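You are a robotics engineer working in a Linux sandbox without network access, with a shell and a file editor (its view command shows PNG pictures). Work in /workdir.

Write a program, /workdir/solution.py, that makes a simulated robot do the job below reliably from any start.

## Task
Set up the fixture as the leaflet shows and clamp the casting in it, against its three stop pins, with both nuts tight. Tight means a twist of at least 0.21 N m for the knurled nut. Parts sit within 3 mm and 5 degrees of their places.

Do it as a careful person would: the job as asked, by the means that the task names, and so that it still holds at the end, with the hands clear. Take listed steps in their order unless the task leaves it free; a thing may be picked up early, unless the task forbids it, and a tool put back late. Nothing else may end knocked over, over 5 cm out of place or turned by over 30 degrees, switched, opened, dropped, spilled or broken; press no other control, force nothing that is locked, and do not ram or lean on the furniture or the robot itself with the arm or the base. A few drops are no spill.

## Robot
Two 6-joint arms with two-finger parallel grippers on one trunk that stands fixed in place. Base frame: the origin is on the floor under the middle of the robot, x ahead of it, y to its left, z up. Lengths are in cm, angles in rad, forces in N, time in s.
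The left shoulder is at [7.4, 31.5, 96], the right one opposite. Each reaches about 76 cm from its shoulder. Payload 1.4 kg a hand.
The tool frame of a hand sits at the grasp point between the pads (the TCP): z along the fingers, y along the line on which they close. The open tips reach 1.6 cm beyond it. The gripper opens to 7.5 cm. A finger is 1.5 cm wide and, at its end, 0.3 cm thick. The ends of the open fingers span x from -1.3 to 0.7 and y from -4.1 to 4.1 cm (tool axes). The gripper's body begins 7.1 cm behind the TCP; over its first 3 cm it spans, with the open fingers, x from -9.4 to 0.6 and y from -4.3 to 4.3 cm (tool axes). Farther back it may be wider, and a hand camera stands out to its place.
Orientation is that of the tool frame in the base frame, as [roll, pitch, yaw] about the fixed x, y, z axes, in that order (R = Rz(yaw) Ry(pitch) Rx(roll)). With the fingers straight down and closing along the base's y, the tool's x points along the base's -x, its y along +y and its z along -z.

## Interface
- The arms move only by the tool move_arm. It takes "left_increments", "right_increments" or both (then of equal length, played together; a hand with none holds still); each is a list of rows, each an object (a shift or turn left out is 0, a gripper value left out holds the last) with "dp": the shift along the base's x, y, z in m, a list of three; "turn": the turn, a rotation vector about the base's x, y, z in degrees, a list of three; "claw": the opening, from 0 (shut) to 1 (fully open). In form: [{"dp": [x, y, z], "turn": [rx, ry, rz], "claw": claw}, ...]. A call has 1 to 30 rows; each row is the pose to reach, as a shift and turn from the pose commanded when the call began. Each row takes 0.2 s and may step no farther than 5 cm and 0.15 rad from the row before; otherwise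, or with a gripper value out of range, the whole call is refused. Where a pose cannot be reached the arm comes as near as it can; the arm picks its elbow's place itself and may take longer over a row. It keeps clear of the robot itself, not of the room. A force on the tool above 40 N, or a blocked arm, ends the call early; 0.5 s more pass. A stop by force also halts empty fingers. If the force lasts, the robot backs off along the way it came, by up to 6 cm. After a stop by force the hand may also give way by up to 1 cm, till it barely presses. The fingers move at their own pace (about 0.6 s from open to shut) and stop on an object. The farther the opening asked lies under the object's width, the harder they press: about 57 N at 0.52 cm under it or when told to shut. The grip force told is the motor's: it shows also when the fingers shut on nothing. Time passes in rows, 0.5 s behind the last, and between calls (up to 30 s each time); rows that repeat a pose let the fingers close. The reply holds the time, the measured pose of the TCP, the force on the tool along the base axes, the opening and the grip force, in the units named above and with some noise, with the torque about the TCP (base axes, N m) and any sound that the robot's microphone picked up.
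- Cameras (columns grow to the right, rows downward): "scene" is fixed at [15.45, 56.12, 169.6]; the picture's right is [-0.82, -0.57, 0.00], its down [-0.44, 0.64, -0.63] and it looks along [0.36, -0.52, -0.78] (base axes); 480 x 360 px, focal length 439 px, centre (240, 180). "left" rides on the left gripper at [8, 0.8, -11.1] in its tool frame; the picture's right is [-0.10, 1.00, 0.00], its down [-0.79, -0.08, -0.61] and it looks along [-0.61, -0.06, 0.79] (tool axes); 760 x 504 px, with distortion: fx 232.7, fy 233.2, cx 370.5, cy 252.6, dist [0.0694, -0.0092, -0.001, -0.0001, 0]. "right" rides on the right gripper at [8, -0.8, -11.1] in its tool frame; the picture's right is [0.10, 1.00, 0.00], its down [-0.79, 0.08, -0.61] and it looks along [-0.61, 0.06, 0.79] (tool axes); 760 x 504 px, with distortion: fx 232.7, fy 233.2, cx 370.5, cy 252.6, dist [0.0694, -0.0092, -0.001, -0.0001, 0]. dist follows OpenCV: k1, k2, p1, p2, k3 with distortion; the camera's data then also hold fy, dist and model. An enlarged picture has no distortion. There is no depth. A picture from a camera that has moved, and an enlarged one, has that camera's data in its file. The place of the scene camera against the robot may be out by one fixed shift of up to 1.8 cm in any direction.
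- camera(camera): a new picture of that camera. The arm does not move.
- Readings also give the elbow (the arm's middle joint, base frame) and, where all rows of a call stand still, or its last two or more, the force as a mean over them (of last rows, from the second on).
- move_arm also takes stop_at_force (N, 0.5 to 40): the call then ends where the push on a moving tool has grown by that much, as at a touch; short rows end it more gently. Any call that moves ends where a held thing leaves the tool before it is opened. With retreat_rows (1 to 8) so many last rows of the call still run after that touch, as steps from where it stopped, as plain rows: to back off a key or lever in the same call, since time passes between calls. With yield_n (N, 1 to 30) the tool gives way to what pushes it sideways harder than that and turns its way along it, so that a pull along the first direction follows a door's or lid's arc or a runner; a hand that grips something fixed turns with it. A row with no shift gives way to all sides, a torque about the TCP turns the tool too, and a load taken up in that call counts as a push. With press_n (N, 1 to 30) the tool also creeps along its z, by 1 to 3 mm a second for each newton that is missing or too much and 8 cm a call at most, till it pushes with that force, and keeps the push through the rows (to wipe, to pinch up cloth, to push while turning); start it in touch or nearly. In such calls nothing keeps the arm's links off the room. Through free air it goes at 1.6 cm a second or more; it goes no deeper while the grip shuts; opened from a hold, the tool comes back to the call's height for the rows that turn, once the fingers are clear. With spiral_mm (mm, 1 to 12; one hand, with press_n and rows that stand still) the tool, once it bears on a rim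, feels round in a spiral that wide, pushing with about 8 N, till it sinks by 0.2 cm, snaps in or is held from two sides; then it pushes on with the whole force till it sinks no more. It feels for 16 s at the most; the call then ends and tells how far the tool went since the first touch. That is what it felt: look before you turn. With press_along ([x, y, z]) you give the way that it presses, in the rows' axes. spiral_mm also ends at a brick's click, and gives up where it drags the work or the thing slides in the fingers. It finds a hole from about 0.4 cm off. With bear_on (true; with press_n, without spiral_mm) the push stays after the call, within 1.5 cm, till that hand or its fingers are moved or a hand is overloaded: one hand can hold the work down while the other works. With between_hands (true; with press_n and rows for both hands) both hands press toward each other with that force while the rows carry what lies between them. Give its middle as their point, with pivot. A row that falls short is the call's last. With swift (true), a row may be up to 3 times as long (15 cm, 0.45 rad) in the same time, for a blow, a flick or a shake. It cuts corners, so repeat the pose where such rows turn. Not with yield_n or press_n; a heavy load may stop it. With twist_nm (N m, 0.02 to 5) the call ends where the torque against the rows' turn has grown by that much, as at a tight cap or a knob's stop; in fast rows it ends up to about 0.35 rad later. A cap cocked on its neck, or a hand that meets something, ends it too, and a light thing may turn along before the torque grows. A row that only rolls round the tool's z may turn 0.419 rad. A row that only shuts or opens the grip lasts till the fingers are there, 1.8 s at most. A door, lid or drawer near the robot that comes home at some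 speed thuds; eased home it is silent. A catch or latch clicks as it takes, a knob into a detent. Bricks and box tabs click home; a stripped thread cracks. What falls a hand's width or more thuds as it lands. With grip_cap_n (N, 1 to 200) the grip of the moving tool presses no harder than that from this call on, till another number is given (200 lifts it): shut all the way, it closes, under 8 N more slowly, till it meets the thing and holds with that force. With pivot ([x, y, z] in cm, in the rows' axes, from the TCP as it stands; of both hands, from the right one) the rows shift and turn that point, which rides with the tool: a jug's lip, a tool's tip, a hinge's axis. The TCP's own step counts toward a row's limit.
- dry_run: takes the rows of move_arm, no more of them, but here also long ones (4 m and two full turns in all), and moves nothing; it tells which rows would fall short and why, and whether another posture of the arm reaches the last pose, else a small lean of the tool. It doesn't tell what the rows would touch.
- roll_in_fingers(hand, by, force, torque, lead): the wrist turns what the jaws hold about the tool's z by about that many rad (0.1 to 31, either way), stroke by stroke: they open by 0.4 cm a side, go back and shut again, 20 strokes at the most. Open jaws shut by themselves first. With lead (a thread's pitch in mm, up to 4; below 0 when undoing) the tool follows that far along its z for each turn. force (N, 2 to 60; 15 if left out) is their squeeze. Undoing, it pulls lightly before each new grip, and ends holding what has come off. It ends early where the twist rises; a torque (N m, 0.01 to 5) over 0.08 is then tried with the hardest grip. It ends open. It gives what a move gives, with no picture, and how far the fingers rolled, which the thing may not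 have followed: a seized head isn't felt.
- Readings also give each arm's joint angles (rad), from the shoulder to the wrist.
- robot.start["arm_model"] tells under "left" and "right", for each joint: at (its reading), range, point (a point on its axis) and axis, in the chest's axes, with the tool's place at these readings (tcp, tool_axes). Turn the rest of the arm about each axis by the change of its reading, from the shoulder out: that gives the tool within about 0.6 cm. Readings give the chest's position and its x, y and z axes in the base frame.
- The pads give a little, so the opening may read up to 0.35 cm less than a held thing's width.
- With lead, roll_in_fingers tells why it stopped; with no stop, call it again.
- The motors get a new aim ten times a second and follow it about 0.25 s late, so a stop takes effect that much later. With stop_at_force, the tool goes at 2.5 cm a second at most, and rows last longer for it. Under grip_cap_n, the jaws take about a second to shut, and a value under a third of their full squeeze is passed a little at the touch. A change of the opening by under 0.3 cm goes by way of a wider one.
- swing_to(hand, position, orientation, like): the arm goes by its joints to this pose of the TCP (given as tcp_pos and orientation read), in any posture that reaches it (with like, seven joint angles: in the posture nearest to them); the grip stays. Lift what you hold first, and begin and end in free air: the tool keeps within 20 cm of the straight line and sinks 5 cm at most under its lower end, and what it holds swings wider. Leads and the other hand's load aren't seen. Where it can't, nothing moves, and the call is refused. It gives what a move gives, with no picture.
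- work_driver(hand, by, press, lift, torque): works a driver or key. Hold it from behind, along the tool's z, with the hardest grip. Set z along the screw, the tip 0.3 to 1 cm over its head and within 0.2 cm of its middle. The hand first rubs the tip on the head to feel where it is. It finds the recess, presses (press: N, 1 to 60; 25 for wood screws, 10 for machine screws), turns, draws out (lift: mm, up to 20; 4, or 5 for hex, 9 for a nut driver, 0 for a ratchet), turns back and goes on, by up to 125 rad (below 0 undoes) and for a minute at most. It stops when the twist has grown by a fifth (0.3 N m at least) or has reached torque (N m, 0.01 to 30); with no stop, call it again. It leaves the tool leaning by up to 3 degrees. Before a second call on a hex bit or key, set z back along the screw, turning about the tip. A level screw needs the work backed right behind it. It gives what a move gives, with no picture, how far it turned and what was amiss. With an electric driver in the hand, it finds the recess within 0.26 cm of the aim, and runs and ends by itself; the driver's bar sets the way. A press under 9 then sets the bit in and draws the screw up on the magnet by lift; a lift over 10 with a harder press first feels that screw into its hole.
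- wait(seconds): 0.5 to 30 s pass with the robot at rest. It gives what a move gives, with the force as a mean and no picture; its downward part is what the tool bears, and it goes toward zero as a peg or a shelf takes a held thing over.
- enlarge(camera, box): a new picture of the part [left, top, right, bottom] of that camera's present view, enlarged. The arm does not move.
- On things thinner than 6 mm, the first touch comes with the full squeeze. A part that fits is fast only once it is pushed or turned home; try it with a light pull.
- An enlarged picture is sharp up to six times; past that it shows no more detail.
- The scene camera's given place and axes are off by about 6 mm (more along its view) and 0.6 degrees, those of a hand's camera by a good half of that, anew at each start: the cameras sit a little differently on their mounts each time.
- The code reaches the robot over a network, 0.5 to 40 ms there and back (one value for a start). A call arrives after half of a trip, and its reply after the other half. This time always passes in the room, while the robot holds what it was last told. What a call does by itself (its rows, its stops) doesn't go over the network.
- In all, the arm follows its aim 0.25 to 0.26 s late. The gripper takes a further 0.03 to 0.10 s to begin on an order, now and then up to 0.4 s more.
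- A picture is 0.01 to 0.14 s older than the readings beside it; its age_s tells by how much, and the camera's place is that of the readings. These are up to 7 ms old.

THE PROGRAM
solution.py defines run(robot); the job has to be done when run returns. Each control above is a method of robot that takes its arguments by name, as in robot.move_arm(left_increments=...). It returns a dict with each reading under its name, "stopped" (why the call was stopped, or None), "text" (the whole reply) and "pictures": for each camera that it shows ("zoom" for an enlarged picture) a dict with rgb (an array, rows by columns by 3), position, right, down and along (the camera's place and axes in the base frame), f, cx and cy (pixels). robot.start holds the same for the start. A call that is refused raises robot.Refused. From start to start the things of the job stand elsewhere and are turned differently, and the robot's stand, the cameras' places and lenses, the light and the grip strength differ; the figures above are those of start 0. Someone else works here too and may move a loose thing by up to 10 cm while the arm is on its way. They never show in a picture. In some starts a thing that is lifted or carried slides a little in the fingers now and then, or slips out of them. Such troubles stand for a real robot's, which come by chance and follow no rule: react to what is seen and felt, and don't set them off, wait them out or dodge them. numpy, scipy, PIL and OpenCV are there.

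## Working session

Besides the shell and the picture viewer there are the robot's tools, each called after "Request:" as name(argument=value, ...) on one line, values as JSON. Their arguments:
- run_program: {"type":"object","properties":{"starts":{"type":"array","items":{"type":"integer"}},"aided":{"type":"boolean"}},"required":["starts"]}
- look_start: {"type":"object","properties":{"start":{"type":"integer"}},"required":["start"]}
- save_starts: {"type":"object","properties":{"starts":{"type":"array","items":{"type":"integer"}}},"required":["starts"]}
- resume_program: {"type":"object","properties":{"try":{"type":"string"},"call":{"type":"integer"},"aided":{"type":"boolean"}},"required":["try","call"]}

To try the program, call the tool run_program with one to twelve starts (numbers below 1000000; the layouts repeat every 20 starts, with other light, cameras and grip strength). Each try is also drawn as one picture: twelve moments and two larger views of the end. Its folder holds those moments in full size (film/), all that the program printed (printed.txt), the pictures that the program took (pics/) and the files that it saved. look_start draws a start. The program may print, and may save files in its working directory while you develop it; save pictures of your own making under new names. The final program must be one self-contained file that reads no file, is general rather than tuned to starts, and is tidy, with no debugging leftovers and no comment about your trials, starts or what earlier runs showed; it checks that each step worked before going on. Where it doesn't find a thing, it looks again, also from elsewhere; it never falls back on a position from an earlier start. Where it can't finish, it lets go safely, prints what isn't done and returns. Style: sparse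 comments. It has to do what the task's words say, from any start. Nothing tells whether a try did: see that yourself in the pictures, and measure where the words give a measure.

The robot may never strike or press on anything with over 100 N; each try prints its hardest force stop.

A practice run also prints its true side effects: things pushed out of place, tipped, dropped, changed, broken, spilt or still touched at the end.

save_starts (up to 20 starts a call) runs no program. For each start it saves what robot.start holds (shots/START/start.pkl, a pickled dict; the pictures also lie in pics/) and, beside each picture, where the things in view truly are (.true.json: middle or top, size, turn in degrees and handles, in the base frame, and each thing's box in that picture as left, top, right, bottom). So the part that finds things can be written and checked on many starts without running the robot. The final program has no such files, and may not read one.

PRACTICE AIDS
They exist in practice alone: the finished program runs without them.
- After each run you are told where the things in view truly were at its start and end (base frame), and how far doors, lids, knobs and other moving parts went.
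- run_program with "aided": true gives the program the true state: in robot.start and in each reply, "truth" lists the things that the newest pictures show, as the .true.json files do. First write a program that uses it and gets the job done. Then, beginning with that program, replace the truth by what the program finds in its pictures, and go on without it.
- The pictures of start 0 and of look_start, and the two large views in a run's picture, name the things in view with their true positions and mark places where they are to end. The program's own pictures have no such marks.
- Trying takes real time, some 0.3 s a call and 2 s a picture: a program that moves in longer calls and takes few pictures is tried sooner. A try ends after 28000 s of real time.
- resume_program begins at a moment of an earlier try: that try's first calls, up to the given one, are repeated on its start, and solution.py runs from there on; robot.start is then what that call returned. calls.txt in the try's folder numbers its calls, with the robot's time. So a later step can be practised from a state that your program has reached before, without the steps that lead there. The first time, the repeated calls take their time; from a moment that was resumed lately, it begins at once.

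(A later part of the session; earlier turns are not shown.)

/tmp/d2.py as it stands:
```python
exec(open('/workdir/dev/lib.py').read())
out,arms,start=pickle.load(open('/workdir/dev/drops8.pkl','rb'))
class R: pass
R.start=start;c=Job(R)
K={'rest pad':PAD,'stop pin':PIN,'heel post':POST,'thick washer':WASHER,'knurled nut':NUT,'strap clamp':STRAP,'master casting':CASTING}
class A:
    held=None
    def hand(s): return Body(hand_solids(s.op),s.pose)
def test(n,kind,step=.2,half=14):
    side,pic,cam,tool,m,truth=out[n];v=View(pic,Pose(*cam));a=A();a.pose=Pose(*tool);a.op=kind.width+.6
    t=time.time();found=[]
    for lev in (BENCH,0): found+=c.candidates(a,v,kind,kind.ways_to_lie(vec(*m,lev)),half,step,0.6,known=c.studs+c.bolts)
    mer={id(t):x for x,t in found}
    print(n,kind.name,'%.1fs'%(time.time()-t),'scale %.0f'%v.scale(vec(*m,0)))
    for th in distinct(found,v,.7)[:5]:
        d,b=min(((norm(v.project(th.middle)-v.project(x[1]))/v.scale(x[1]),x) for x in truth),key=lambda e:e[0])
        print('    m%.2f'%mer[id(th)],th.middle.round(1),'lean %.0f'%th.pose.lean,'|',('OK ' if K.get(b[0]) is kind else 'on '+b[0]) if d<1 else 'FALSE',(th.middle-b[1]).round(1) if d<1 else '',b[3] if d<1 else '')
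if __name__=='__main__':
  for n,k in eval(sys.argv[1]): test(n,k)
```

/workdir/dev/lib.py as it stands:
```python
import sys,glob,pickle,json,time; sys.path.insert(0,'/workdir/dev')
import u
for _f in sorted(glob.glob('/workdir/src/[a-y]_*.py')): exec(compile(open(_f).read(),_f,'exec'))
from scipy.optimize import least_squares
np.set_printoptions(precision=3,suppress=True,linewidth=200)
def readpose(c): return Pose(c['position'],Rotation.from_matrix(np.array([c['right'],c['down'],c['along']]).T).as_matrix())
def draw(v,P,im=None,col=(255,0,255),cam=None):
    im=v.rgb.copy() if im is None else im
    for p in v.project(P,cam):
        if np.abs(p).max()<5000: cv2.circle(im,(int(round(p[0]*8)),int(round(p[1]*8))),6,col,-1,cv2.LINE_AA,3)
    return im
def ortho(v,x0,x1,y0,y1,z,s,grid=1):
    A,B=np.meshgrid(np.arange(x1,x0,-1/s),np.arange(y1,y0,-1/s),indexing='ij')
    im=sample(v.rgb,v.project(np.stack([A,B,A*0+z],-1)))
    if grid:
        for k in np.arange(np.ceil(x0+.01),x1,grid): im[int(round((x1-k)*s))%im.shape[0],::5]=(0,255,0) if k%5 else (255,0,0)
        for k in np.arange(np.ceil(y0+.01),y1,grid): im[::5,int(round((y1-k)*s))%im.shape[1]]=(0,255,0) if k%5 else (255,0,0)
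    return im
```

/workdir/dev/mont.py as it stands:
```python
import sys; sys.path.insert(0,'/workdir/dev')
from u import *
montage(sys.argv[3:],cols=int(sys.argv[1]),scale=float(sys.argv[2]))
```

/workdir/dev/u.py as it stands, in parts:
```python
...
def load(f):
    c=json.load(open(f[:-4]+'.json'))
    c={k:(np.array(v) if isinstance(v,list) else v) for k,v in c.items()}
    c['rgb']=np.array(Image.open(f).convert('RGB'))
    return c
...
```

```bash
cd /workdir; cat src/h_strays.py src/i_job.py
```

```text
# ---------------------------------------------------------------- parts that have gone astray

AREAS = [(-6, 26), (12, 26), (0, 0), (2, 48)]
STAGE = vec(-9.0, -6.0, 0)  # a free spot of the plate that both hands reach
SHELVES = [(-8, 26, BENCH), (-8, 22, BENCH), (-8, 30, BENCH), (-8, 34, BENCH), (-8, 18, BENCH), (-8, 38, BENCH),
           (-11.5, 22, BENCH), (-11.5, 32, BENCH), (-7, 8.5, 0)]
TILTS = range(49, -42, -15)
ELBOW_ROOM = 54.0


class Grasp:
    """A way to take a thing: the tool's pose and opening, the hold, and how the thing will sit in the hand."""

    def __init__(self, merit, tool, opening, hold, in_hand):
        self.merit, self.tool, self.opening, self.hold, self.in_hand = merit, tool, opening, hold, in_hand


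class Finder(Handler):
    """Finds parts that were dropped or moved, and stands them up within reach."""

    def __init__(self, robot):
        super().__init__(robot)
        self.misses = []

    def missed(self, point, tool=None):
        """How often taking something near a point has failed, with the tool's axes near these if they are given."""
        return sum(norm(spot - point) < 2.5 and (tool is None or norm(rotvec(axes @ tool.T)) < 0.4) for spot, axes in self.misses)

    def strain(self, thing):
        """How unlikely a pose is, for sinking into what lies under it or floating above it."""
        skin = thing.kind.skin
        if thing.pose.lean < 10 and abs(thing.pose.p[2]) < 0.5:
            skin = skin[skin[:, 2] >= 0]
        gap = min(body.distance(thing.pose(skin)).min() for body in self.blocks + self.placed + [box_under(BENCH)])
        return max(0.6 * (-gap - 0.35), 0.12 * (gap - 0.4), 0)

    def sightings(self, arm, view, kind, spot, half, step, tips, apart):
        """What looks like a part of a kind round a spot, on any of the faces that it may lie on."""
        levels = [BENCH, 0] + [thing.pose.p[2] + 1.6 for thing in self.placed if thing.kind is CASTING]
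        known = [body for body in self.bodies() if body.solids is kind.solids
                 or body.solids is not STRAP.solids and body.solids is not CASTING.solids]
        found = []
        for level in levels:
            found += self.candidates(arm, view, kind, kind.ways_to_lie(vec(*spot[:2], level), tips),
                                     half, step, 0.6, apart, known=known)
        return [(merit - self.strain(thing) - 0.05 * self.missed(thing.middle), thing) for merit, thing in found]

    def examine(self, arm, kind, spot):
        """Looks at a spot from close by and notes the part that lies there, if there is one."""
        self.park(arm.other)
        tips = kind.tumbles + ((72, 108) if kind.name in HOLES else ())
        point = np.clip(spot + 8 * Z, (-20, -44, 9), (10, 44, 20))
        found = []
        for turn, least in ((0, 1.35), (30, 1.2), (-30, 1.05)):
            tools = [pinching(point, arm.facing(point) + turn, tilt) for tilt in (10, 20, 30, 40)]
            arm.travel(next((tool for tool in tools if arm.solve(tool, arm.easy_posture(point))[1] < 0.1), tools[-1]),
                       CARRY, OPENING)
            self.locate(arm, arm.look(vec(0, 0, 0), 20))
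            found += self.sightings(arm, arm.look(spot, kind.frame + 6), kind, spot, 3.4, 0.14, tips, 0.3)
            merit, thing = max(found, key=lambda entry: entry[0], default=(0, None))
            if merit > least:
                self.loose.insert(0, thing)
                return True
            if merit < 0.85:
                break
        return False

    def hunt(self, home, kind):
        """Searches the bench for a missing part, from one viewpoint after another."""
        tried = []
        for arm, number in [(home, 0), (home, 1), (home.other, 0), (home, 2), (home, 3), (home.other, 1)]:
            self.park(arm.other)
            self.take_viewpoint(arm, number)
            self.locate(arm, arm.look(vec(0, 0, 0), 20))
            found = []
            for x, y in AREAS:
                spot = vec(x, y * arm.sign, -1)
                found += self.sightings(arm, arm.look(spot, 19), kind, spot, 14, 0.19, kind.tumbles, 1.0)
            for _ in range(3):
                fresh = [entry for entry in found if all(norm(entry[1].middle - spot) > 3 for spot in tried)]
                merit, thing = max(fresh, key=lambda entry: entry[0], default=(0, None))
                if merit < 0.8:
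                    break
                tried.append(thing.middle)
                if self.examine(arm, kind, thing.middle):
                    return

    def room(self, arm, tool, openings, obstacles):
        """How far the hand stays from other things at a pose, with any of these openings."""
        room = 0.6
        for hand in (arm.hand(tool, opening) for opening in openings):
            corners = tool(np.vstack([solid.points for solid in hand.solids]))
            ground = min(block.distance(corners).min() for block in self.blocks + [box_under(BENCH)])
            room = min(room, hand.distance(obstacles).min(), ground + 0.4, ELBOW_ROOM - np.abs(corners[:, 1]).max())
        return room

    def ease(self, arm, tool, posture, opening, obstacles):
        """How well the hand can take a pose: the room that it has, less what it misses the pose by."""
        miss = arm.solve(tool, posture)[1]
        return (self.room(arm, tool, [opening], obstacles) if miss < 0.3 else 0) - 5 * miss

    def holding(self, thing, hold, heading, tilt):
        """The tool's pose that has the fingertips well down beside a thing."""
        centre = thing.pose(hold.point)
        tool = pinching(centre, heading, tilt)
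        lowest = tool([(x, 0, FINGER[0][0]) for x in FINGER[0][1:3]])[:, 2].min()
        return tool.moved((max(thing.heights.min() + 0.2, centre[2] - 0.7) - lowest) * Z)

    def grasps(self, arm, thing):
        """The ways to take a thing as it lies, the best first."""
        kind, middle, options = thing.kind, thing.middle, []
        posture, obstacles = arm.easy_posture(middle), self.obstacles(vec(*middle[:2], BENCH), thing)
        lie = bearing(thing.pose.R[:, 2 if kind.round else 0])
        for heading, tilt in itertools.product(lie + np.arange(0, 360, 15), TILTS):
            axes = attitude(heading, tilt)
            turns = {hold: kind.straightening(axes.T @ thing.pose.R, hold.lengthwise) for hold in kind.holds}
            holds = [hold for hold in kind.holds if norm(turns[hold]) < 0.55]
            if not holds or abs(wrap(heading - arm.facing(middle))) > 135:
                continue
            miss = arm.solve(self.holding(thing, holds[0], heading, tilt), posture)[1]
            for hold in holds if miss < 0.3 else ():
                tool = self.holding(thing, hold, heading, tilt)
                in_hand = tool.inverse() * thing.pose
                in_hand = in_hand.turned_about(in_hand(hold.point), turns[hold])
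                slim = hold.width < kind.width and not hold.lengthwise
                if slim and arm.hand(Pose(), hold.width + 0.3).distance(in_hand(kind.skin[kind.skin[:, 2] >= 0])).min() < 0.15:
                    continue
                openings = [min(hold.width + spare, OPENING) for spare in (2, 1)]
                room, opening = max((self.room(arm, tool, (hold.width, opening), obstacles) - 0.1 * number, opening)
                                    for number, opening in enumerate(openings))
                merit = (room - 5 * miss - norm(turns[hold]) - 0.1 * (hold is not kind.holds[0]) - 0.15 * slim
                         - 0.1 * self.hidden(arm, thing, tool) - 0.15 * self.missed(middle, axes))
                options.append(Grasp(merit, tool, opening, hold, in_hand))
                if room > 0.55:
                    break
        return sorted(options, key=lambda grasp: -grasp.merit)

    def beds(self, arm, kind, spot):
        """For each direction in which a part may lie on a spot, how easily it is stood up from there."""
        posture, obstacles, beds = arm.easy_posture(spot), self.obstacles(spot), {}
        for heading in range(0, 360, 15):
            thing = Thing(kind, kind.lying(spot, yawed(heading) @ rot(Y * np.pi / 2)))
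            tool = self.holding(thing, kind.holds[0], heading, TILTS[-1])
            beds[heading] = self.ease(arm, tool, posture, kind.width + 2, obstacles)
        return beds

    def free_spots(self, arm, kind):
        """Where an arm may put a part down, the roomiest spot first."""
        if kind not in SUPPLY[arm.side]:
            return [STAGE]

        def room(spot):
            around = self.bodies() + (self.blocks if spot[2] < 0 else [])
            return min(min(body.distance(spot + 0.5 * Z) for body in around) - kind.size / 2, 4)

        spots = sorted((vec(x, y * arm.sign, z) for x, y, z in SHELVES if z < 0 or kind.round), key=room, reverse=True)
        return spots[:1] + [spot for spot in spots[1:] if room(spot) > 0.3]

    def laying(self, kind, in_hand, spot, axes):
        """The tool's pose that rests a held part on a spot, with about these axes."""
        axis = axes @ in_hand.R[:, 2]
        for goal in (Z, axis * vec(1, 1, 0)):
            if angle_between(axis, goal) < 12:
                axes = rot(turn_onto(axis, goal)) @ axes
        return kind.lying(spot, axes @ in_hand.R) * in_hand.inverse()

    def promise(self, kind, axes, beds):
        """How much is gained when a part is put down with these axes."""
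        lean = angle_between(axes[:, 2], Z)
        if lean < kind.steady + 9:
            return 3 - lean / 90 - (0 if kind.round else abs(bearing(axes[:, 0])) / 90)
        if abs(lean - 90) < 9 and beds:
            nearest = round(bearing(axes[:, 2]) / 15) * 15
            return 1 + np.clip(min(beds[(nearest + side) % 360] for side in (-15, 0, 15)) + beds[nearest % 360], 0, 1.2)
        return 0.0

    def best_move(self, arm, thing):
        """The grasp of a thing and the spot and tool's axes for putting it down that gain most."""
        kind, best = thing.kind, None
        grasps = [grasp for grasp in self.grasps(arm, thing) if grasp.merit > -0.6][:80]
        self.loose.remove(thing)
        for spot in self.free_spots(arm, kind) if grasps else ():
            posture, obstacles = arm.easy_posture(spot), self.obstacles(spot)
            beds = self.beds(arm, kind, spot) if kind.round else None
            moves = []
            for heading, tilt, lean in itertools.product(range(0, 360, 15), TILTS, (0, -40, 40) if kind is STRAP else (0,)):
                axes, swing = attitude(heading, tilt) @ rot(X * np.radians(lean)), abs(wrap(heading - arm.facing(spot)))
                cost = (swing + abs(tilt - 25) + abs(lean)) / 600
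                moves += [(self.promise(kind, axes @ grasp.in_hand.R, beds) + 2.7 * min(grasp.merit, 0.45) + 0.2 * grasp.merit - cost,
                           grasp, axes) for grasp in grasps if swing < 125]
            for merit, grasp, axes in sorted(moves, key=lambda move: -move[0])[:400]:
                if best and merit <= best[0]:
                    break
                if self.ease(arm, self.laying(kind, grasp.in_hand, spot, axes), posture, grasp.opening, obstacles) > 0.3:
                    best = merit, grasp, spot, axes
        self.loose.insert(0, thing)
        return best and best[1:]

    def put_down(self, arm, spot, axes):
        """Rests the held thing on a spot and lets go of it."""
        kind, opening = arm.held.kind, min(arm.width + 1.6, OPENING)
        arm.travel(self.laying(kind, arm.in_hand, spot + 3 * Z, axes), CARRY)
        self.locate(arm, arm.look(vec(0, 0, 0), 20))
        self.fit_held(arm, arm.look((arm.pose * arm.in_hand)(kind.holds[0].point), kind.frame + 3.5), search=True)
        arm.go(self.laying(kind, arm.in_hand, spot + 0.6 * Z, axes), 0.6)
        arm.settle(self.laying(kind, arm.in_hand, spot + 0.4 * Z, axes), PINCH, 2 * ROUGH)
        arm.go(self.laying(kind, arm.in_hand, spot, axes), 0.3, push=(PINCH, -0.8 * Z))
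        return self.let_go(arm, opening)

    def rearrange(self, home, thing):
        """Moves a thing toward standing upright, and within reach of the arm that needs it."""
        for arm in (home, home.other):
            move = self.best_move(arm, thing)
            if move:
                grasp, spot, axes = move
                if self.take(arm, thing, grasp.tool, grasp.opening, grasp.hold, press=1.0):
                    self.examine(home, thing.kind, self.put_down(arm, spot, axes).middle)
                else:
                    self.review(arm, thing)
                return
        self.loose.remove(thing)
        self.misses.append((thing.middle, DOWN))
        raise Trouble(f'the {thing.kind.name} lies where no hand can take it')

    def review(self, arm, thing):
        """Looks afresh at a thing that could not be taken."""
        self.loose.remove(thing)
        self.misses.append((thing.middle, arm.pose.R))
        self.examine(arm, thing.kind, thing.middle)

    def next_of(self, arm, kind):
        if sum(thing.kind is kind for thing in self.loose + self.placed) < kind.count:
            self.hunt(arm, kind)
        thing = next((thing for thing in self.loose if thing.kind is kind), None)
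        if thing is None:
            raise Trouble(f'no {kind.name} is found')
        return thing

    def fetch(self, arm, kind, seat):
        """Takes up a part of a kind, from wherever it lies. Gives the stance for its seat."""
        for _ in range(10):
            thing = self.next_of(arm, kind)
            handy = thing.pose.lean < 12 and (kind.round or abs(thing.pose.yaw) < 45) and self.missed(thing.middle) % 3 < 2
            first, last = self.plan(arm, thing, seat) if handy else (None, None)
            if not handy or first.merit < -0.3:
                self.rearrange(arm, thing)
            elif self.pick(arm, thing, first):
                return last
            else:
                self.review(arm, thing)
        raise Trouble(f'no {kind.name} can be taken')

    def free_hands(self):
        """Puts down what the fingers still hold, and takes both hands out of the way."""
        for arm in (self.left, self.right):
            if arm.held and arm.width > 0.3:
                spot = self.free_spots(arm, arm.held.kind)[0]
                tilt = np.clip(angle_between(arm.pose.R[:, 2], -Z), 10, 45)
                self.put_down(arm, spot, attitude(arm.facing(spot), tilt))
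            arm.held, arm.load = None, 0.0
            if arm.opening == 0:
                arm.grip(min(arm.width + 1.6, OPENING), grip_cap_n=200)
            if arm.pose.p[2] < CARRY:
                arm.go(arm.pose.moved((CARRY - arm.pose.p[2]) * Z), touching=True)
        for arm in (self.left, self.right):
            self.park(arm)
# ---------------------------------------------------------------- the job

CASTING_SEAT = Pose(BOSS + vec(0.085, -0.08, PAD.high))
STRAP_HEIGHT = PAD.high + CASTING.solids[0].high
WASHER_HEIGHT = STRAP_HEIGHT + STRAP.high
NUT_HEIGHT = WASHER_HEIGHT + WASHER.high
THREAD_START = STUD_TOP - 0.8
PITCH = 0.125
TIGHTENING, PROOF = 0.55, 0.35  # N m
SEATED = np.r_[0.3, 0.3, 0.26, np.radians([3.5, 3.5, 3.5])]
BUTTED = np.r_[0.17, 0.17, 0.26, np.radians([2, 2, 1.5])]


class Job(Finder):
    def prepare(self):
        for arm in (self.right, self.left):
            self.take_viewpoint(arm, 0)
        self.loose, self.blocks = [], [PLATE]
        for arm in (self.right, self.left):
            self.find_plate(arm)
            self.survey(arm)

    def set_part(self, kind, seat, entry):
        stance = self.fetch(self.left, kind, seat)
        self.enter(self.left, seat, stance, entry)
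        self.release(self.left, seat, stance, SEATED)

    def set_casting(self):
        """Lowers the casting clear of the pins, then slides it against them."""
        arm, clear = self.right, CASTING_SEAT.moved(vec(-0.65, 0.7, 0))
        stance = self.fetch(arm, CASTING, clear)
        self.bring(arm, clear, stance, 7.0)
        grip = arm.in_hand(Z * CASTING.grip)
        for lift in (3.3, 0.6):
            arm.go(self.carrying(arm, clear.moved(lift * Z), stance), 0.7)
            self.watch(arm, 9, search=True)
            arm.settle(self.carrying(arm, clear.moved(lift * Z), stance), grip, 2 * ROUGH)
        arm.go(self.carrying(arm, clear, stance), 0.4, touching=True)
        arm.load = 0.0
        for number, push in enumerate((4, 8, 10, 12)):
            force = vec(push, -push, -1, 0, 0, -5 - 2.5 * push)
            arm.go(self.carrying(arm, CASTING_SEAT, stance), 0.3, push=(grip, force))
            self.watch(arm, 9)
            if number and (np.abs(CASTING_SEAT.to(arm.held.pose)) < 0.7 * BUTTED).all():
                break
        self.release(arm, CASTING_SEAT, stance, BUTTED)

    def set_strap(self, x, y):
        """The right hand lays the strap on the plate, where the left one can take it the right way round."""
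        flip = 0 if x > 0 else 180
        seat, stage = Pose((x, y, STRAP_HEIGHT), yawed(flip)), Pose(STAGE, yawed(110 if flip else -50))
        for _ in range(5):
            strap = self.next_of(self.right, STRAP)
            first, last = self.plan(self.left, strap, seat, flip)
            if strap.pose.lean > 12 or strap.pose.p[1] < -15 or first.merit < -0.1:
                stance = self.fetch(self.right, STRAP, stage)
                self.loose.insert(0, self.put_down(self.right, STAGE, self.carrying(self.right, stage, stance).R))
            elif self.pick(self.left, strap, first):
                self.enter(self.left, seat, last, STUD_RIM - STRAP_HEIGHT)
                self.release(self.left, seat, last, SEATED)
                return
            else:
                self.review(self.left, strap)
        raise Trouble('no strap can be handed over')

    def plan_strokes(self, arm, nut, stud):
        """The tilt at which the hand swings widest about a stud, and the headings at the swing's ends."""
        low, high = (stud + Z * (height + NUT.grip) for height in (NUT_HEIGHT, STUD_TOP))
        obstacles, facing, plans = self.obstacles(stud, nut), arm.facing(stud), []
        for tilt in range(11, 45, 3):
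            ends = []
            for way in (1, -1):
                angles, end = arm.easy_posture(high), facing
                for heading in facing + way * np.arange(10, 71, 5):
                    angles, miss = arm.solve(pinching(high, heading, tilt), angles)
                    if miss > 0.05 or arm.hand(pinching(low, heading, tilt), NUT.width + 1.6).distance(obstacles).min() < 0.5:
                        break
                    end = heading
                ends.append(end)
            plans.append((ends[0] - ends[1] - 0.1 * tilt, tilt, *ends))
        return max(plans)[1:]

    def turn_nut(self, arm, nut, degrees, step, **options):
        """Turns the hand clockwise about the nut, following the thread. Gives how far it went."""
        start = arm.pose
        arm.follow([start.turned_about(nut.pose.p, -np.radians(angle) * Z).moved(-angle / 360 * PITCH * Z)
                    for angle in np.linspace(0, degrees, 2 + int(degrees / step))[1:]], touching=True, **options)
        turned = np.degrees(arm.pose.to(start)[5])
        nut.pose = nut.pose.moved(-min(turned / 360 * PITCH, nut.pose.p[2] - NUT_HEIGHT) * Z)
        return turned

    def start_nut(self, arm, stud):
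        """Stands a nut on the first thread of a stud."""
        seat = Pose(stud + THREAD_START * Z)
        self.enter(arm, seat, self.fetch(arm, NUT, seat), STUD_RIM - THREAD_START)
        nut, arm.held = arm.held, None
        nut.pose = seat
        self.placed.append(nut)
        return nut

    def swing_back(self, arm, nut, heading, tilt):
        """Opens the fingers and swings them round the nut to a heading."""
        now = bearing(-arm.pose.R[:, 0])
        arm.follow([pinching(nut.pose(NUT.grip * Z), angle, tilt)
                    for angle in np.linspace(now, heading, 2 + int(abs(heading - now) / 8))],
                   opening=NUT.width + 1.6, grip_cap_n=200)

    def grip_nut(self, arm, nut, heading, tilt):
        self.swing_back(arm, nut, heading, tilt)
        arm.settle(pinching(nut.pose(NUT.grip * Z), heading, tilt), PINCH, 2 * ROUGH)
        if arm.grip(0) < NUT.width - 0.9:
            self.placed.remove(nut)
            raise Lost('the knurled nut is not on its stud')

    def measure_nut(self, arm, nut, tilt):
        """Finds how high the nut stands over its washer. If it is not seen, it has to be felt."""
        facing = arm.facing(nut.pose.p)
        for turn in (-20, 5, 25):
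            self.swing_back(arm, nut, facing + turn, tilt)
            seen = self.inspect(arm, nut, (0, -0.3, 0.3))
            if seen:
                nut.pose = Pose((*nut.pose.p[:2], seen.p[2]))
                break
        else:
            self.grip_nut(arm, nut, facing, tilt)
        return nut.pose.p[2] - NUT_HEIGHT

    def run_down(self, arm, nut, tilt, first, last):
        """Spins the nut down in a light grip, in which it slips once it is home."""
        travel, before = (first - last) / 360 * PITCH, np.inf
        for _ in range(12):
            gap = self.measure_nut(arm, nut, tilt)
            if gap < 0.05 or before - 0.03 < gap < 0.15:
                return
            before = gap
            for _ in range(min(int(gap / travel) + 1, 5)):
                self.swing_back(arm, nut, first, tilt)
                self.turn_nut(arm, nut, first - last, 8, opening=0, grip_cap_n=14, twist_nm=0.3, push=(PINCH, -Z))
        raise Trouble('the knurled nut does not run down its stud')

    def tighten(self, arm, nut, tilt):
        """Turns the nut in a hard grip till it resists, and then tries whether it holds."""
        heading, twist = arm.facing(nut.pose.p) + 25, TIGHTENING
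        for _ in range(16):
            self.grip_nut(arm, nut, heading, tilt)
            turned = self.turn_nut(arm, nut, 45, 1.7, twist_nm=twist)
            if turned < 5 and twist == PROOF:
                return
            twist = PROOF if arm.reading['stopped'] and twist == TIGHTENING else TIGHTENING
        raise Trouble('the knurled nut does not get tight')

    def set_nut(self, x, y):
        arm, stud = self.left, vec(x, y, 0)
        nut = next((thing for thing in self.placed if thing.kind is NUT and thing.pose.p[0] == x), None)
        if nut:
            arm.travel(pinching(nut.pose(4 * Z), arm.facing(stud), 40), CARRY, NUT.width + 1.6)
        else:
            nut = self.start_nut(arm, stud)
        tilt, first, last = self.plan_strokes(arm, nut, stud)
        self.run_down(arm, nut, tilt, first, last)
        self.tighten(arm, nut, tilt)
        if self.measure_nut(arm, nut, tilt) > 0.25:
            raise Trouble('the knurled nut is tight above its washer')
        arm.grip(NUT.width + 1.6)
        arm.go(arm.pose.moved(3 * Z), 0.8)

    def steps(self):
        """The leaflet's steps in their order: what each does, and its arguments."""
        steps = [('finding the plate and the parts', self.prepare)]
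        for kind in (PAD, PIN, POST):
            steps += [(f'{kind.name} {number}', self.set_part, kind, Pose((x, y, 0)), SPIGOT)
                      for number, (x, y) in enumerate(HOLES[kind.name], 1)]
        steps.append(('casting', self.set_casting))
        studs = list(zip(('far', 'near'), STUDS))
        steps += [(f'{side} strap', self.set_strap, *stud) for side, stud in studs]
        steps += [(f'{side} washer', self.set_part, WASHER, Pose((*stud, WASHER_HEIGHT)), STUD_RIM - WASHER_HEIGHT)
                  for side, stud in studs]
        return steps + [(f'{side} knurled nut', self.set_nut, *stud) for side, stud in studs]

    def withdraw(self):
        for _ in range(3):
            try:
                self.free_hands()
                return
            except (Trouble, self.robot.Refused) as trouble:
                print(f'While freeing the hands: {trouble}.')

    def persist(self, name, step, *arguments):
        """Tries a step till it has worked. A slip counts for less than other trouble."""
        patience = 6
        while patience > 0:
            try:
                step(*arguments)
                return True
            except (Trouble, self.robot.Refused) as trouble:
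                print(f'{name}: {trouble}.')
                patience -= 1 if isinstance(trouble, Lost) else 2
                self.withdraw()
        return False


def run(robot):
    job = Job(robot)
    steps = job.steps()
    while steps and job.persist(*steps[0]):
        steps.pop(0)
    job.withdraw()
    if steps:
        print('Not done: ' + ', '.join(step[0] for step in steps) + '.')
    else:
        print('The casting is clamped against its stop pins, and both nuts are tight.')
```

```bash
cd /workdir; cat dev/h.py dev/x11.py dev/sub.py; ls dev; ls runs | tail -30; nproc
```

```text
import pickle,time,os,sys,traceback
np.set_printoptions(precision=2,suppress=True,linewidth=250,floatmode="fixed",sign=" ")
D=vec(1,1,1,57.3,57.3,57.3)
class DBG: n=0;log=[];f=None;dir='.';draw=True;truth={};k=0
def dbg(*a):
    if DBG.f is None: DBG.f=open(DBG.dir+'/dbg.txt','w')
    print('%03d'%DBG.n,*[round(float(x),2) if isinstance(x,(float,np.floating)) else x for x in a],file=DBG.f,flush=True)
class Logged:
    def __init__(s,r): s.r=r;s.start=DBG.start=pickle.load(open(RESUME,'rb'))['start'] if RESUME else dict(r.start);s.Refused=getattr(r,'Refused',Exception)
    def __getattr__(s,name):
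        def call(**k):
            r=getattr(s.r,name)(**k);DBG.n+=1
            DBG.log.append((name,k,{a:({c:{x:y for x,y in p.items() if x!='rgb'} for c,p in b.items()} if a=='pictures' else b) for a,b in r.items()}))
            if r.get('stopped'): dbg('STOPPED',r['stopped'])
            t=r.get('text','')
            for w in ('reach','sound','heard','clear of','thud','click'):
                if w in t: dbg('TEXT',[l for l in t.split('\n') if w in l][0][:260]);break
            return r
        return call
def _draw(view,pts,tag,col=(255,0,255)):
    if not DBG.draw: return
    if getattr(view,'im',None) is None: view.im=view.rgb.copy();view.n=DBG.n
    for p in view.project(pts):
        if np.abs(p).max()<5000: cv2.circle(view.im,(int(round(p[0]*8)),int(round(p[1]*8))),6,col,-1,cv2.LINE_AA,3)
    cv2.imwrite(DBG.dir+'/o_%03d.jpg'%view.n,view.im[...,::-1],[1,88])
_fe=fit_edges
def fit_edges(view,model,*a,**k):
    f=_fe(view,model,*a,**k);DBG.fit=f;DBG.model=model;return f
def _last(view,col):
    P,_,c,_=DBG.model(DBG.fit.values,None);p=view.pose;view.pose=c;_draw(view,P,'',col);view.pose=p
def hook(cls,name):
    def deco(g):
        f=getattr(cls,name,None)
        if f: setattr(cls,name,lambda *a,**k:g(f,*a,**k))
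    return deco
@hook(Cell,'register')
def _(f,c,arm,view,*a,**k):
    p=arm.pose;r=f(c,arm,view,*a,**k);dbg(' reg',arm.side[0],r,DBG.fit.support,DBG.fit.count,p.to(arm.pose)*D);_last(view,(0,255,0));return r
@hook(Cell,'calibrate')
def _(f,c,arm,view,*a,**k):
    p=arm.mount;r=f(c,arm,view,*a,**k);dbg(' cal',arm.side[0],r,DBG.fit.support,DBG.fit.count,p.to(arm.mount)*D);_last(view,(0,255,255));return r
def _say(x): return '%s %s lean%.0f yaw%.0f'%(x.kind.name,x.pose.p,x.pose.lean,x.pose.yaw)
@hook(Cell,'survey')
def _(f,c,arm):
    t=time.time();f(c,arm);dbg(' survey',time.time()-t,'; '.join(_say(x) for x in c.loose))
    for x in c.loose: _draw(DBG.view,x.pose(x.edges(DBG.view.pose.p,.15)[0]),'')
@hook(Finder,'sightings')
def _(f,c,arm,view,kind,spot,*a):
    t=time.time();r=f(c,arm,view,kind,spot,*a);b=sorted(r,key=lambda e:-e[0])[:4]
    dbg(' sight',spot,time.time()-t,'; '.join('m%.2f %s'%(m,_say(x)) for m,x in b))
    for m,x in b[:1]: _draw(view,x.pose(x.edges(view.pose.p,.15)[0]),'')
    return r
@hook(Finder,'examine')
def _(f,c,arm,kind,spot):
    r=f(c,arm,kind,spot);dbg('EXAMINE',kind.name,spot,r,_say(c.loose[0]) if r else '');return r
@hook(Finder,'hunt')
def _(f,c,arm,kind):
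    dbg('HUNT',kind.name);return f(c,arm,kind)
@hook(Finder,'best_move')
def _(f,c,arm,thing):
    t=time.time();r=f(c,arm,thing);dbg('MOVE',arm.side,_say(thing),time.time()-t,_move(r));return r
def _att(R): return 'h%.0f t%.0f l%.0f'%(bearing(np.cross(R[:,1],Z)),np.degrees(np.arctan2(R[:,2]@unit(np.cross(R[:,1],Z)),-R[2,2])),np.degrees(np.arcsin(R[2,1])))
def _move(r):
    if not r: return None
    g,spot,axes=r;e=Pose((0,0,0),axes@g.in_hand.R)
    return 'grasp %.2f %s o%.1f at%.1f len%d -> %s %s => lean %.0f dir %.0f yaw %.0f'%(g.merit,_att(g.tool.R),g.opening,g.hold.point[2],g.hold.lengthwise,spot,_att(axes),e.lean,bearing(e.R[:,2]),e.yaw)
_fb=fit_body
def fit_body(view,body,*a,**k):
    f=_fb(view,body,*a,**k);DBG.fits.append((f,DBG.model,f.support));return f
DBG.fits=[]
def _chosen(view,pose,col=(255,0,255)):
    s=' '.join('%.2f%s'%(x[2],'*' if x[0].pose is pose else '') for x in DBG.fits)
    for f,m,_ in DBG.fits:
        if f.pose is pose: DBG.fit,DBG.model=f,m;_last(view,col)
    return s
@hook(Cell,'find_again')
def _(f,c,arm,thing,*a,**k):
    DBG.fits=[];p=thing.pose;r=f(c,arm,thing,*a,**k);dbg(' again',thing.kind.name,r,_chosen(DBG.view,thing.pose),p.to(thing.pose)*D);return r
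@hook(Cell,'fit_held')
def _(f,c,arm,view,*a,**k):
    DBG.fits=[];p=arm.in_hand;r=f(c,arm,view,*a,**k);dbg(' held',r,_chosen(view,arm.held.pose),p.to(arm.in_hand)*D,'at',arm.held.pose(Z*arm.held.kind.low),arm.held.pose.lean,arm.held.pose.yaw);return r
@hook(Handler,'inspect')
def _(f,c,arm,thing,*a,**k):
    DBG.fits=[];r=f(c,arm,thing,*a,**k);dbg('INSPECT',thing.kind.name,_chosen(DBG.view,r),r and thing.pose.to(r)*D);return r
@hook(Handler,'plan')
def _(f,c,arm,thing,seat,*a,**k):
    t=time.time();r=f(c,arm,thing,seat,*a,**k);dbg('PLAN',thing.kind.name,thing.pose.p,seat.p,*['h%.0f t%.0f o%.1f m%.2f'%(s.heading,s.tilt,s.opening,s.merit) for s in r],time.time()-t);return r
@hook(Handler,'lift_of')
def _(f,c,arm,seat):
    r=f(c,arm,seat);dbg('  lift',r,((arm.pose*arm.in_hand)(Z*arm.held.kind.low)-seat.p)[:2]);return r
KINDS={k.name:k for k in (PAD,PIN,POST,WASHER,NUT,STRAP,CASTING)}
def _pack(v):
    if isinstance(v,Thing): return ('T',v.kind.name,v.pose.p,v.pose.R)
    if isinstance(v,Pose): return ('P',v.p,v.R)
    if isinstance(v,list): return [_pack(x) for x in v]
    return v
def _unpack(v):
    if isinstance(v,tuple) and v[0]=='T': return Thing(KINDS[v[1]],Pose(*v[2:]))
    if isinstance(v,tuple) and v[0]=='P': return Pose(*v[1:])
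    if isinstance(v,list): return [_unpack(x) for x in v]
    return v
def checkpoint(c):
    st={'n':DBG.n,'start':DBG.start,'cell':{k:_pack(v) for k,v in vars(c).items() if k not in('robot','left','right','studs','bolts')}}
    for a in (c.left,c.right):
        st[a.side]={k:_pack(v) for k,v in vars(a).items() if k not in('robot','chain','friction','casing','lens')};st[a.side+'f']=vars(a.friction)
        st[a.side]['reading']={k:v for k,v in a.reading.items() if k!='pictures'}
    pickle.dump(st,open(DBG.dir+'/ck_%03d.pkl'%DBG.n,'wb'));dbg('CHECKPOINT')
RESUME=None
def resume(c):
    if not RESUME: return False
    st=pickle.load(open(RESUME,'rb'));DBG.n=st['n']
    for k,v in st['cell'].items(): setattr(c,k,_unpack(v))
    for a in (c.left,c.right):
        for k,v in st[a.side].items(): setattr(a,k,_unpack(v))
        vars(a.friction).update(st[a.side+'f'])
    return True
@hook(Arm,'look')
def _(f,arm,*a,**k):
    DBG.view=f(arm,*a,**k);return DBG.view
@hook(Arm,'nudge')
def _(f,arm,goal,pt,*a,**k):
    p=arm.pose;r=f(arm,goal,pt,*a,**k);dbg('  nudge',goal(pt)-p(pt),'->',goal(pt)-arm.pose(pt),(arm.pose.to(goal)*D)[3:].round(1));return r
@hook(Arm,'go')
def _(f,arm,goal,*a,**k):
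    r=f(arm,goal,*a,**k);dbg('  go',arm.pose.to(goal)*D,'F',arm.read('wrist_force'));return r
@hook(Arm,'grip')
def _(f,arm,o,*a,**k):
    p=arm.pose;r=f(arm,o,*a,**k);dbg('  grip',o,r,arm.read('finger_force'),p.to(arm.pose)*D);return r
_run=run
def run(robot):
    try: _run(Logged(robot))
    finally: pickle.dump((({k:v for k,v in DBG.start.items()}),DBG.log),open(DBG.dir+'/log.pkl','wb'))
DBG.views={}
@hook(Arm,'look')
def _(f,arm,*a,**k):
    v=f(arm,*a,**k)
    if os.environ.get('KEEP'): DBG.views[DBG.n]=(v,arm)
    return v
@hook(Arm,'travel')
def _(f,arm,goal,*a,**k):
    r=f(arm,goal,*a,**k);dbg('  travel',arm.side[0],arm.pose.to(goal)*D,'elb',arm.motors[2],'fr',np.degrees(arm.friction.state[:,0]),np.degrees(arm.friction.state[:,1]));return r
@hook(Job,'turn_nut')
def _(f,c,arm,nut,*a,**k):
    r=f(c,arm,nut,*a,**k);dbg('  turn',k.get('twist_nm'),r,bool(arm.reading['stopped']),nut.pose.p[2],arm.read('wrist_force'),arm.reading['t']);return r
DBG.t0=time.time();DBG.dropped=set();DBG.rng=np.random.default_rng(3)
class Enough(BaseException): pass
@hook(Handler,'bring')
def _(f,c,arm,seat,stance,lift):
    key=(arm.held.kind.name,tuple(seat.p))
    if arm.held.kind in ((PAD,PIN,POST) if c.robot.start['left_tcp_pos'][0]>25 else (STRAP,WASHER,NUT)) and key not in DBG.dropped:
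        DBG.dropped.add(key)
        route=arm.route(c.carrying(arm,seat.moved(4*Z),stance),CARRY)
        arm.drive(route[:int(len(route)*DBG.rng.uniform(.1,.9))+1])
        dbg('DROP',arm.held.kind.name,(arm.pose*arm.in_hand).p)
        arm.grip(arm.width+1);arm.grip(0)
    return f(c,arm,seat,stance,lift)
@hook(Job,'persist')
def _(f,c,name,*a):
    if c.robot.start['left_tcp_pos'][0]>25 and name=='casting': return False
    dbg('STEP',name,c.left.reading['t'],time.time()-DBG.t0);return f(c,name,*a)
@hook(Finder,'review')
def _(f,c,*a):
    if len(c.misses)>7: raise Enough
    return f(c,*a)
def sub(p,a,b):
    p='/workdir/'+p;s=open(p).read();assert s.count(a)==1,(p,a,s.count(a));open(p,'w').write(s.replace(a,b))
def between(p,a,b,new):
    p='/workdir/'+p;s=open(p).read();i=s.index(a);j=s.index(b,i) if b else len(s);open(p,'w').write(s[:i]+new+s[j:])
ba.py
base0.py
drops8.pkl
fake.py
fing.py
fr.py
fr2.py
h.py
jl.py
kin.py
lib.py
mk.sh
mont.py
off.py
pic.py
r.py
replay.py
shape.py
sub.py
u.py
walk.py
x1.py
x10.py
x11.py
x2.py
x3.py
x4.py
x5.py
x6.py
x7.py
x8.py
x9.py
009_start5
009_start9
010_start0
011_start0
011_start21
012_start0
013_start0
014_start0
014_start21
015_start21
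016_start21
017_start21
018_start21
019_start0
020_start0
021_start2
021_start3
022_start4
022_start6
023_start0
024_start0
024_start3
025_start10
025_start7
026_start5
026_start8
027_start8
027_start9
028_start12
028_start4
2
```

View /workdir/start0/pics/000_scene.png

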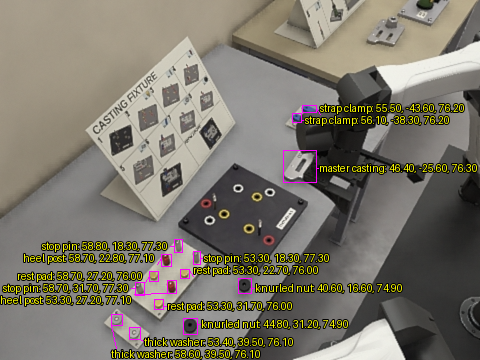

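```bash
cd /workdir; ls shots | tr '\n' ' '; ls shots/3 shots/3/pics; grep -l scene runs/*/calls.txt | head; grep -h "again.*False" runs/02[1-7]*/dbg.txt | head -20; cat dev/off.py dev/replay.py; cat /tmp/t4.py
```

```text
0 1 10 11 12 13 14 15 16 17 18 19 2 3 4 5 6 7 8 9 shots/3:
pics
start.pkl

shots/3/pics:
000_left.json
000_left.png
000_left.true.json
000_right.json
000_right.png
000_right.true.json
000_scene.json
000_scene.png
000_scene.true.json
072  again rest pad False 0.48 [ 0.00  0.00  0.00  0.00  0.00  0.00]
165  again washer False 0.00 0.18 [ 0.00  0.00  0.00  0.00  0.00  0.00]
170  again washer False 0.00 0.26 [ 0.00  0.00  0.00  0.00  0.00  0.00]
108  again rest pad False  [ 0.00  0.00  0.00  0.00  0.00  0.00]
116  again rest pad False  [ 0.00  0.00  0.00  0.00  0.00  0.00]
124  again rest pad False  [ 0.00  0.00  0.00  0.00  0.00  0.00]
132  again rest pad False  [ 0.00  0.00  0.00  0.00  0.00  0.00]
140  again rest pad False 0.78 [ 0.00  0.00  0.00  0.00  0.00  0.00]
148  again rest pad False  [ 0.00  0.00  0.00  0.00  0.00  0.00]
156  again rest pad False  [ 0.00  0.00  0.00  0.00  0.00  0.00]
164  again rest pad False  [ 0.00  0.00  0.00  0.00  0.00  0.00]
172  again rest pad False  [ 0.00  0.00  0.00  0.00  0.00  0.00]
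180  again rest pad False  [ 0.00  0.00  0.00  0.00  0.00  0.00]
190  again rest pad False  [ 0.00  0.00  0.00  0.00  0.00  0.00]
198  again rest pad False  [ 0.00  0.00  0.00  0.00  0.00  0.00]
206  again rest pad False  [ 0.00  0.00  0.00  0.00  0.00  0.00]
214  again rest pad False  [ 0.00  0.00  0.00  0.00  0.00  0.00]
222  again rest pad False  [ 0.00  0.00  0.00  0.00  0.00  0.00]
230  again rest pad False  [ 0.00  0.00  0.00  0.00  0.00  0.00]
238  again rest pad False  [ 0.00  0.00  0.00  0.00  0.00  0.00]
import os
exec(open('/workdir/dev/lib.py').read())
exec(open('/workdir/dev/h.py').read());DBG.dir='/tmp';DBG.draw=False
out,arms,start=pickle.load(open('/workdir/dev/drops8.pkl','rb'))
class R: pass
R.start=start
def job(stage=0):
    c=Job(R)
    for a in (c.left,c.right): a.base=Pose(arms[a.side][2],arms[a.side][3])
    c.blocks.append(Body([Prism(rectangle(-1.3,9.3,16,34),BENCH,0)],Pose()))
    pegs=[(PAD,1,18.3),(PAD,1,22.8),(PAD,1,27.3),(PIN,1,31.8),(PIN,7,18.3),(PIN,7,22.8),(POST,7,27.3),(POST,7,31.8)]
    seats=[(k,*h) for k in (PAD,PIN,POST) for h in HOLES[k.name]]
    for i,(p,s) in enumerate(zip(pegs,seats)):
        if i<stage: c.placed.append(Thing(s[0],Pose((*s[1:],0))))
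        elif i>stage: c.loose.append(Thing(p[0],Pose((*p[1:],0))))
    if stage>8: c.placed.append(Thing(CASTING,CASTING_SEAT))
    c.loose+=[Thing(NUT,Pose((-8,20,BENCH))),Thing(NUT,Pose((-12,28,BENCH))),Thing(WASHER,Pose((1.4,39.5,-.2))),Thing(WASHER,Pose((6.6,39.5,-.2)))]
    return c
# replay.py run_dir [solution]: feeds recorded replies to the current solution
import sys,pickle,glob,os,shutil,numpy as np
from PIL import Image
d=sys.argv[1];start,log=pickle.load(open(d+'/log.pkl','rb'))
PICS=sorted((f for f in glob.glob(d+'/pics/*.png') if '/000_' not in f),key=lambda f:int(os.path.basename(f).split('_')[0]))
PICS=PICS[len(PICS)-sum(len(l[2].get('pictures') or ()) for l in log):]
class End(BaseException): pass
class R:
    Refused=type('Refused',(Exception,),{})
    def __init__(s): s.start=start;s.i=0
    def __getattr__(s,name):
        def call(**k):
            if name=='swing_to' and (s.i>=len(log) or log[s.i][0]!=name): raise s.Refused
            if name=='move_arm' and os.environ.get('SKIP') and s.i<len(log) and log[s.i][0]!=name: return s.last
            if name in('camera','enlarge'):
                while s.i<len(log) and log[s.i][0]=='move_arm' and os.environ.get('SKIP'): s.i+=1
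            if s.i>=len(log) or log[s.i][0]!=name: print('replay ends at',s.i,name);raise End
            r=dict(log[s.i][2]);s.i+=1
            if r.get('pictures'): r['pictures']={c:dict(p,rgb=np.array(Image.open(PICS.pop(0)).convert('RGB'))) for c,p in r['pictures'].items()}
            if name=='move_arm': s.last=r
            return r
        return call
g={};exec(compile(open('/workdir/solution.py').read(),'solution.py','exec'),g)
shutil.rmtree('/tmp/rp',ignore_errors=True);os.makedirs('/tmp/rp');g['DBG'].dir='/tmp/rp'
try: g['run'](R())
except End: pass
if os.environ.get('KEEP'):
    pickle.dump({n:(v.pose.p,v.pose.R) for n,(v,a) in g['DBG'].views.items()}|{a.side:(a.mount.p,a.mount.R) for v,a in g['DBG'].views.values()},open(d+'/views.pkl','wb'))
__name__='x';exec(open('/tmp/d2.py').read())
c.blocks.append(Body([Prism(rectangle(-1.0,9.0,16,34),BENCH,0)],Pose()))
def cand(self, arm, view, kind, poses, half, step, lift, apart=1.0, others=(), known=()):
        found, tried = [], []
        step=step * max(1, kind.size / 4) ** 0.5
        field=edge_field(view.tone,max(0.55*step*view.scale(poses[0].p),0.7))
        fine=edge_field(view.tone,1.0)
        for score, pose in likely_poses(view, kind.solids, poses, half, step, others):
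            thing = Thing(kind, pose)
            middle = thing.middle
            beyond = middle[None] + 3 * unit(middle - view.pose.p)
            if (any(norm(middle - point) < apart and axis @ pose.R[:, 2] > 0.96 for point, axis in tried)
                    or not kind.shows_in(view, pose) or any(body.hides(beyond, view.pose.p, 0)[0] for body in known)):
                continue
            tried.append((middle, pose.R[:, 2]))
            fit = self.fit_thing(arm, view, thing, max(lift, 0.3), lift, 0.01 + 0.1 * (lift - 0.1), 0.25)
            th=Thing(kind,fit.pose);p,t=th.edges(view.pose.p,.15)
            s2,s3=(agreement(view,f,th.pose(p),t@th.pose.R.T,np.zeros((1,3)))[0] for f in (field,fine))
            gap=min(b.distance(th.pose(kind.skin)).min() for b in c.blocks+[box_under(BENCH)])
            found.append((fit.support,score,s2,s3,gap,th))
            if len(tried) > 7:
                break
        return found
def test(n,kind,step=.19,half=14):
    side,pic,cam,tool,m,truth=out[n];v=View(pic,Pose(*cam));a=A();a.pose=Pose(*tool);a.op=7.5
    found=[]
    for lev in (BENCH,0): found+=cand(c,a,v,kind,kind.ways_to_lie(vec(*m,lev),kind.tumbles),half,step,0.6,known=c.studs+c.bolts)
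    rows=[]
    for su,s1,s2,s3,gap,th in found:
        d,b=min(((norm(v.project(th.middle)-v.project(x[1]))/v.scale(x[1]),x) for x in truth),key=lambda e:e[0])
        ok=K.get(b[0]) is kind and d<.6 and min(abs(th.pose.lean-b[3]),abs(th.pose.lean+b[3]-180) if kind in(WASHER,STRAP) else 99)<20
        rows.append((n,kind.name,'OK' if ok and norm(th.middle-b[1])<1.3 else 'DEPTH' if ok else 'same' if d<1.5 and K.get(b[0]) is kind else 'FALSE',su,s1,s2,s3,gap,th.pose.lean,tuple(np.round(b[1],1)) if d<1.5 else tuple(th.middle.round())))
    return rows
rows=[]
for n in eval(sys.argv[1]):
    for k in (PAD,PIN,POST,WASHER,NUT,STRAP): rows+=test(n,k)
pickle.dump(rows,open(sys.argv[2],'wb'))
```

```bash
cd /workdir; python3 dev/mont.py 4 1 shots/{1,2,3,4,5,6,7,8,9,10,11,12}/pics/000_scene.png; python3 - <<'E'
import pickle,numpy as np
for s in range(20):
    st=pickle.load(open(f'/workdir/shots/{s}/start.pkl','rb'));p=st['pictures']['scene']
    print(s,np.round(p['position'],1),np.round(p['along'],2),round(p['f']),p['rgb'].shape,st['left_tcp_pos'],st['right_tcp_pos'])
E
```

```text
0 [ 15.4  56.1 169.6] [ 0.36 -0.52 -0.78] 439 (360, 480, 3) [21.08, 51.11, 99.15] [27.09, -2.55, 99.22]
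1 [ 33.8 -97.7 171.2] [ 0.16  0.72 -0.68] 492 (360, 480, 3) [30.24, 25.1, 99.09] [27.14, -1.41, 99.2]
2 [ 42.7  76.7 161.4] [ 0.12 -0.68 -0.72] 404 (360, 480, 3) [21.3, 51.3, 98.92] [26.95, -2.02, 99.18]
3 [ 11.5 -65.6 153.1] [ 0.42  0.59 -0.68] 422 (360, 480, 3) [21.21, 51.31, 98.96] [26.5, -6.38, 99.1]
4 [  8.9  65.8 193. ] [ 0.34 -0.49 -0.8 ] 494 (360, 480, 3) [32.83, 29.83, 99.03] [26.69, -6.13, 99.09]
5 [ 16.6 -77.8 195.4] [ 0.26  0.54 -0.8 ] 494 (360, 480, 3) [21.35, 51.27, 99.03] [27.17, -1.11, 99.18]
6 [ 33.4  72.9 138.9] [ 0.24 -0.75 -0.62] 380 (360, 480, 3) [28.84, 26.41, 99.07] [26.72, -6.06, 99.16]
7 [ -8.6 -97.6 156.5] [ 0.4   0.74 -0.54] 494 (360, 480, 3) [21.32, 51.43, 102.33] [26.76, -5.91, 99.11]
8 [ 32.9  73.4 139.7] [ 0.18 -0.76 -0.62] 374 (360, 480, 3) [29.64, 26.12, 99.05] [27.08, -2.4, 99.2]
9 [ 19.2  62.6 166.7] [ 0.3  -0.57 -0.76] 406 (360, 480, 3) [21.02, 50.98, 98.97] [27.19, -3.06, 99.09]
10 [ 26.6  72.3 160.3] [ 0.23 -0.66 -0.72] 419 (360, 480, 3) [21.23, 51.43, 98.94] [26.5, -6.13, 102.09]
11 [ 29.6 100.5 163.2] [ 0.19 -0.76 -0.62] 494 (360, 480, 3) [28.95, 26.67, 99.01] [27.1, -1.33, 99.2]
12 [ 20.6   9.1 187.3] [ 0.18 -0.07 -0.98] 396 (360, 480, 3) [21.36, 51.34, 98.92] [26.79, -4.97, 99.22]
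13 [ 31.1  71.1 163.2] [ 0.21 -0.64 -0.74] 404 (360, 480, 3) [21.26, 50.86, 102.9] [27.26, -1.69, 99.23]
14 [ 18.3 -71.6 150.2] [ 0.35  0.65 -0.67] 402 (360, 480, 3) [21.28, 51.36, 99.04] [27.23, -1.04, 99.22]
15 [ 25.  -77.1 139.6] [ 0.25  0.75 -0.6 ] 384 (360, 480, 3) [29.32, 26.15, 99.01] [27.1, -1.67, 99.19]
16 [ 34.8  61.4 156.2] [ 0.19 -0.62 -0.76] 356 (360, 480, 3) [28.24, 27.52, 99.0] [26.51, -6.21, 99.18]
17 [ 22.7  61.5 169.1] [ 0.29 -0.55 -0.78] 422 (360, 480, 3) [21.29, 51.34, 98.92] [26.81, -5.17, 99.15]
18 [ 18.6  57.  169.9] [ 0.35 -0.51 -0.79] 437 (360, 480, 3) [21.2, 51.43, 99.0] [26.87, -3.81, 99.19]
19 [ 23.7  69.3 161.6] [ 0.25 -0.64 -0.72] 410 (360, 480, 3) [21.35, 51.27, 102.7] [27.11, -1.9, 99.19]
```

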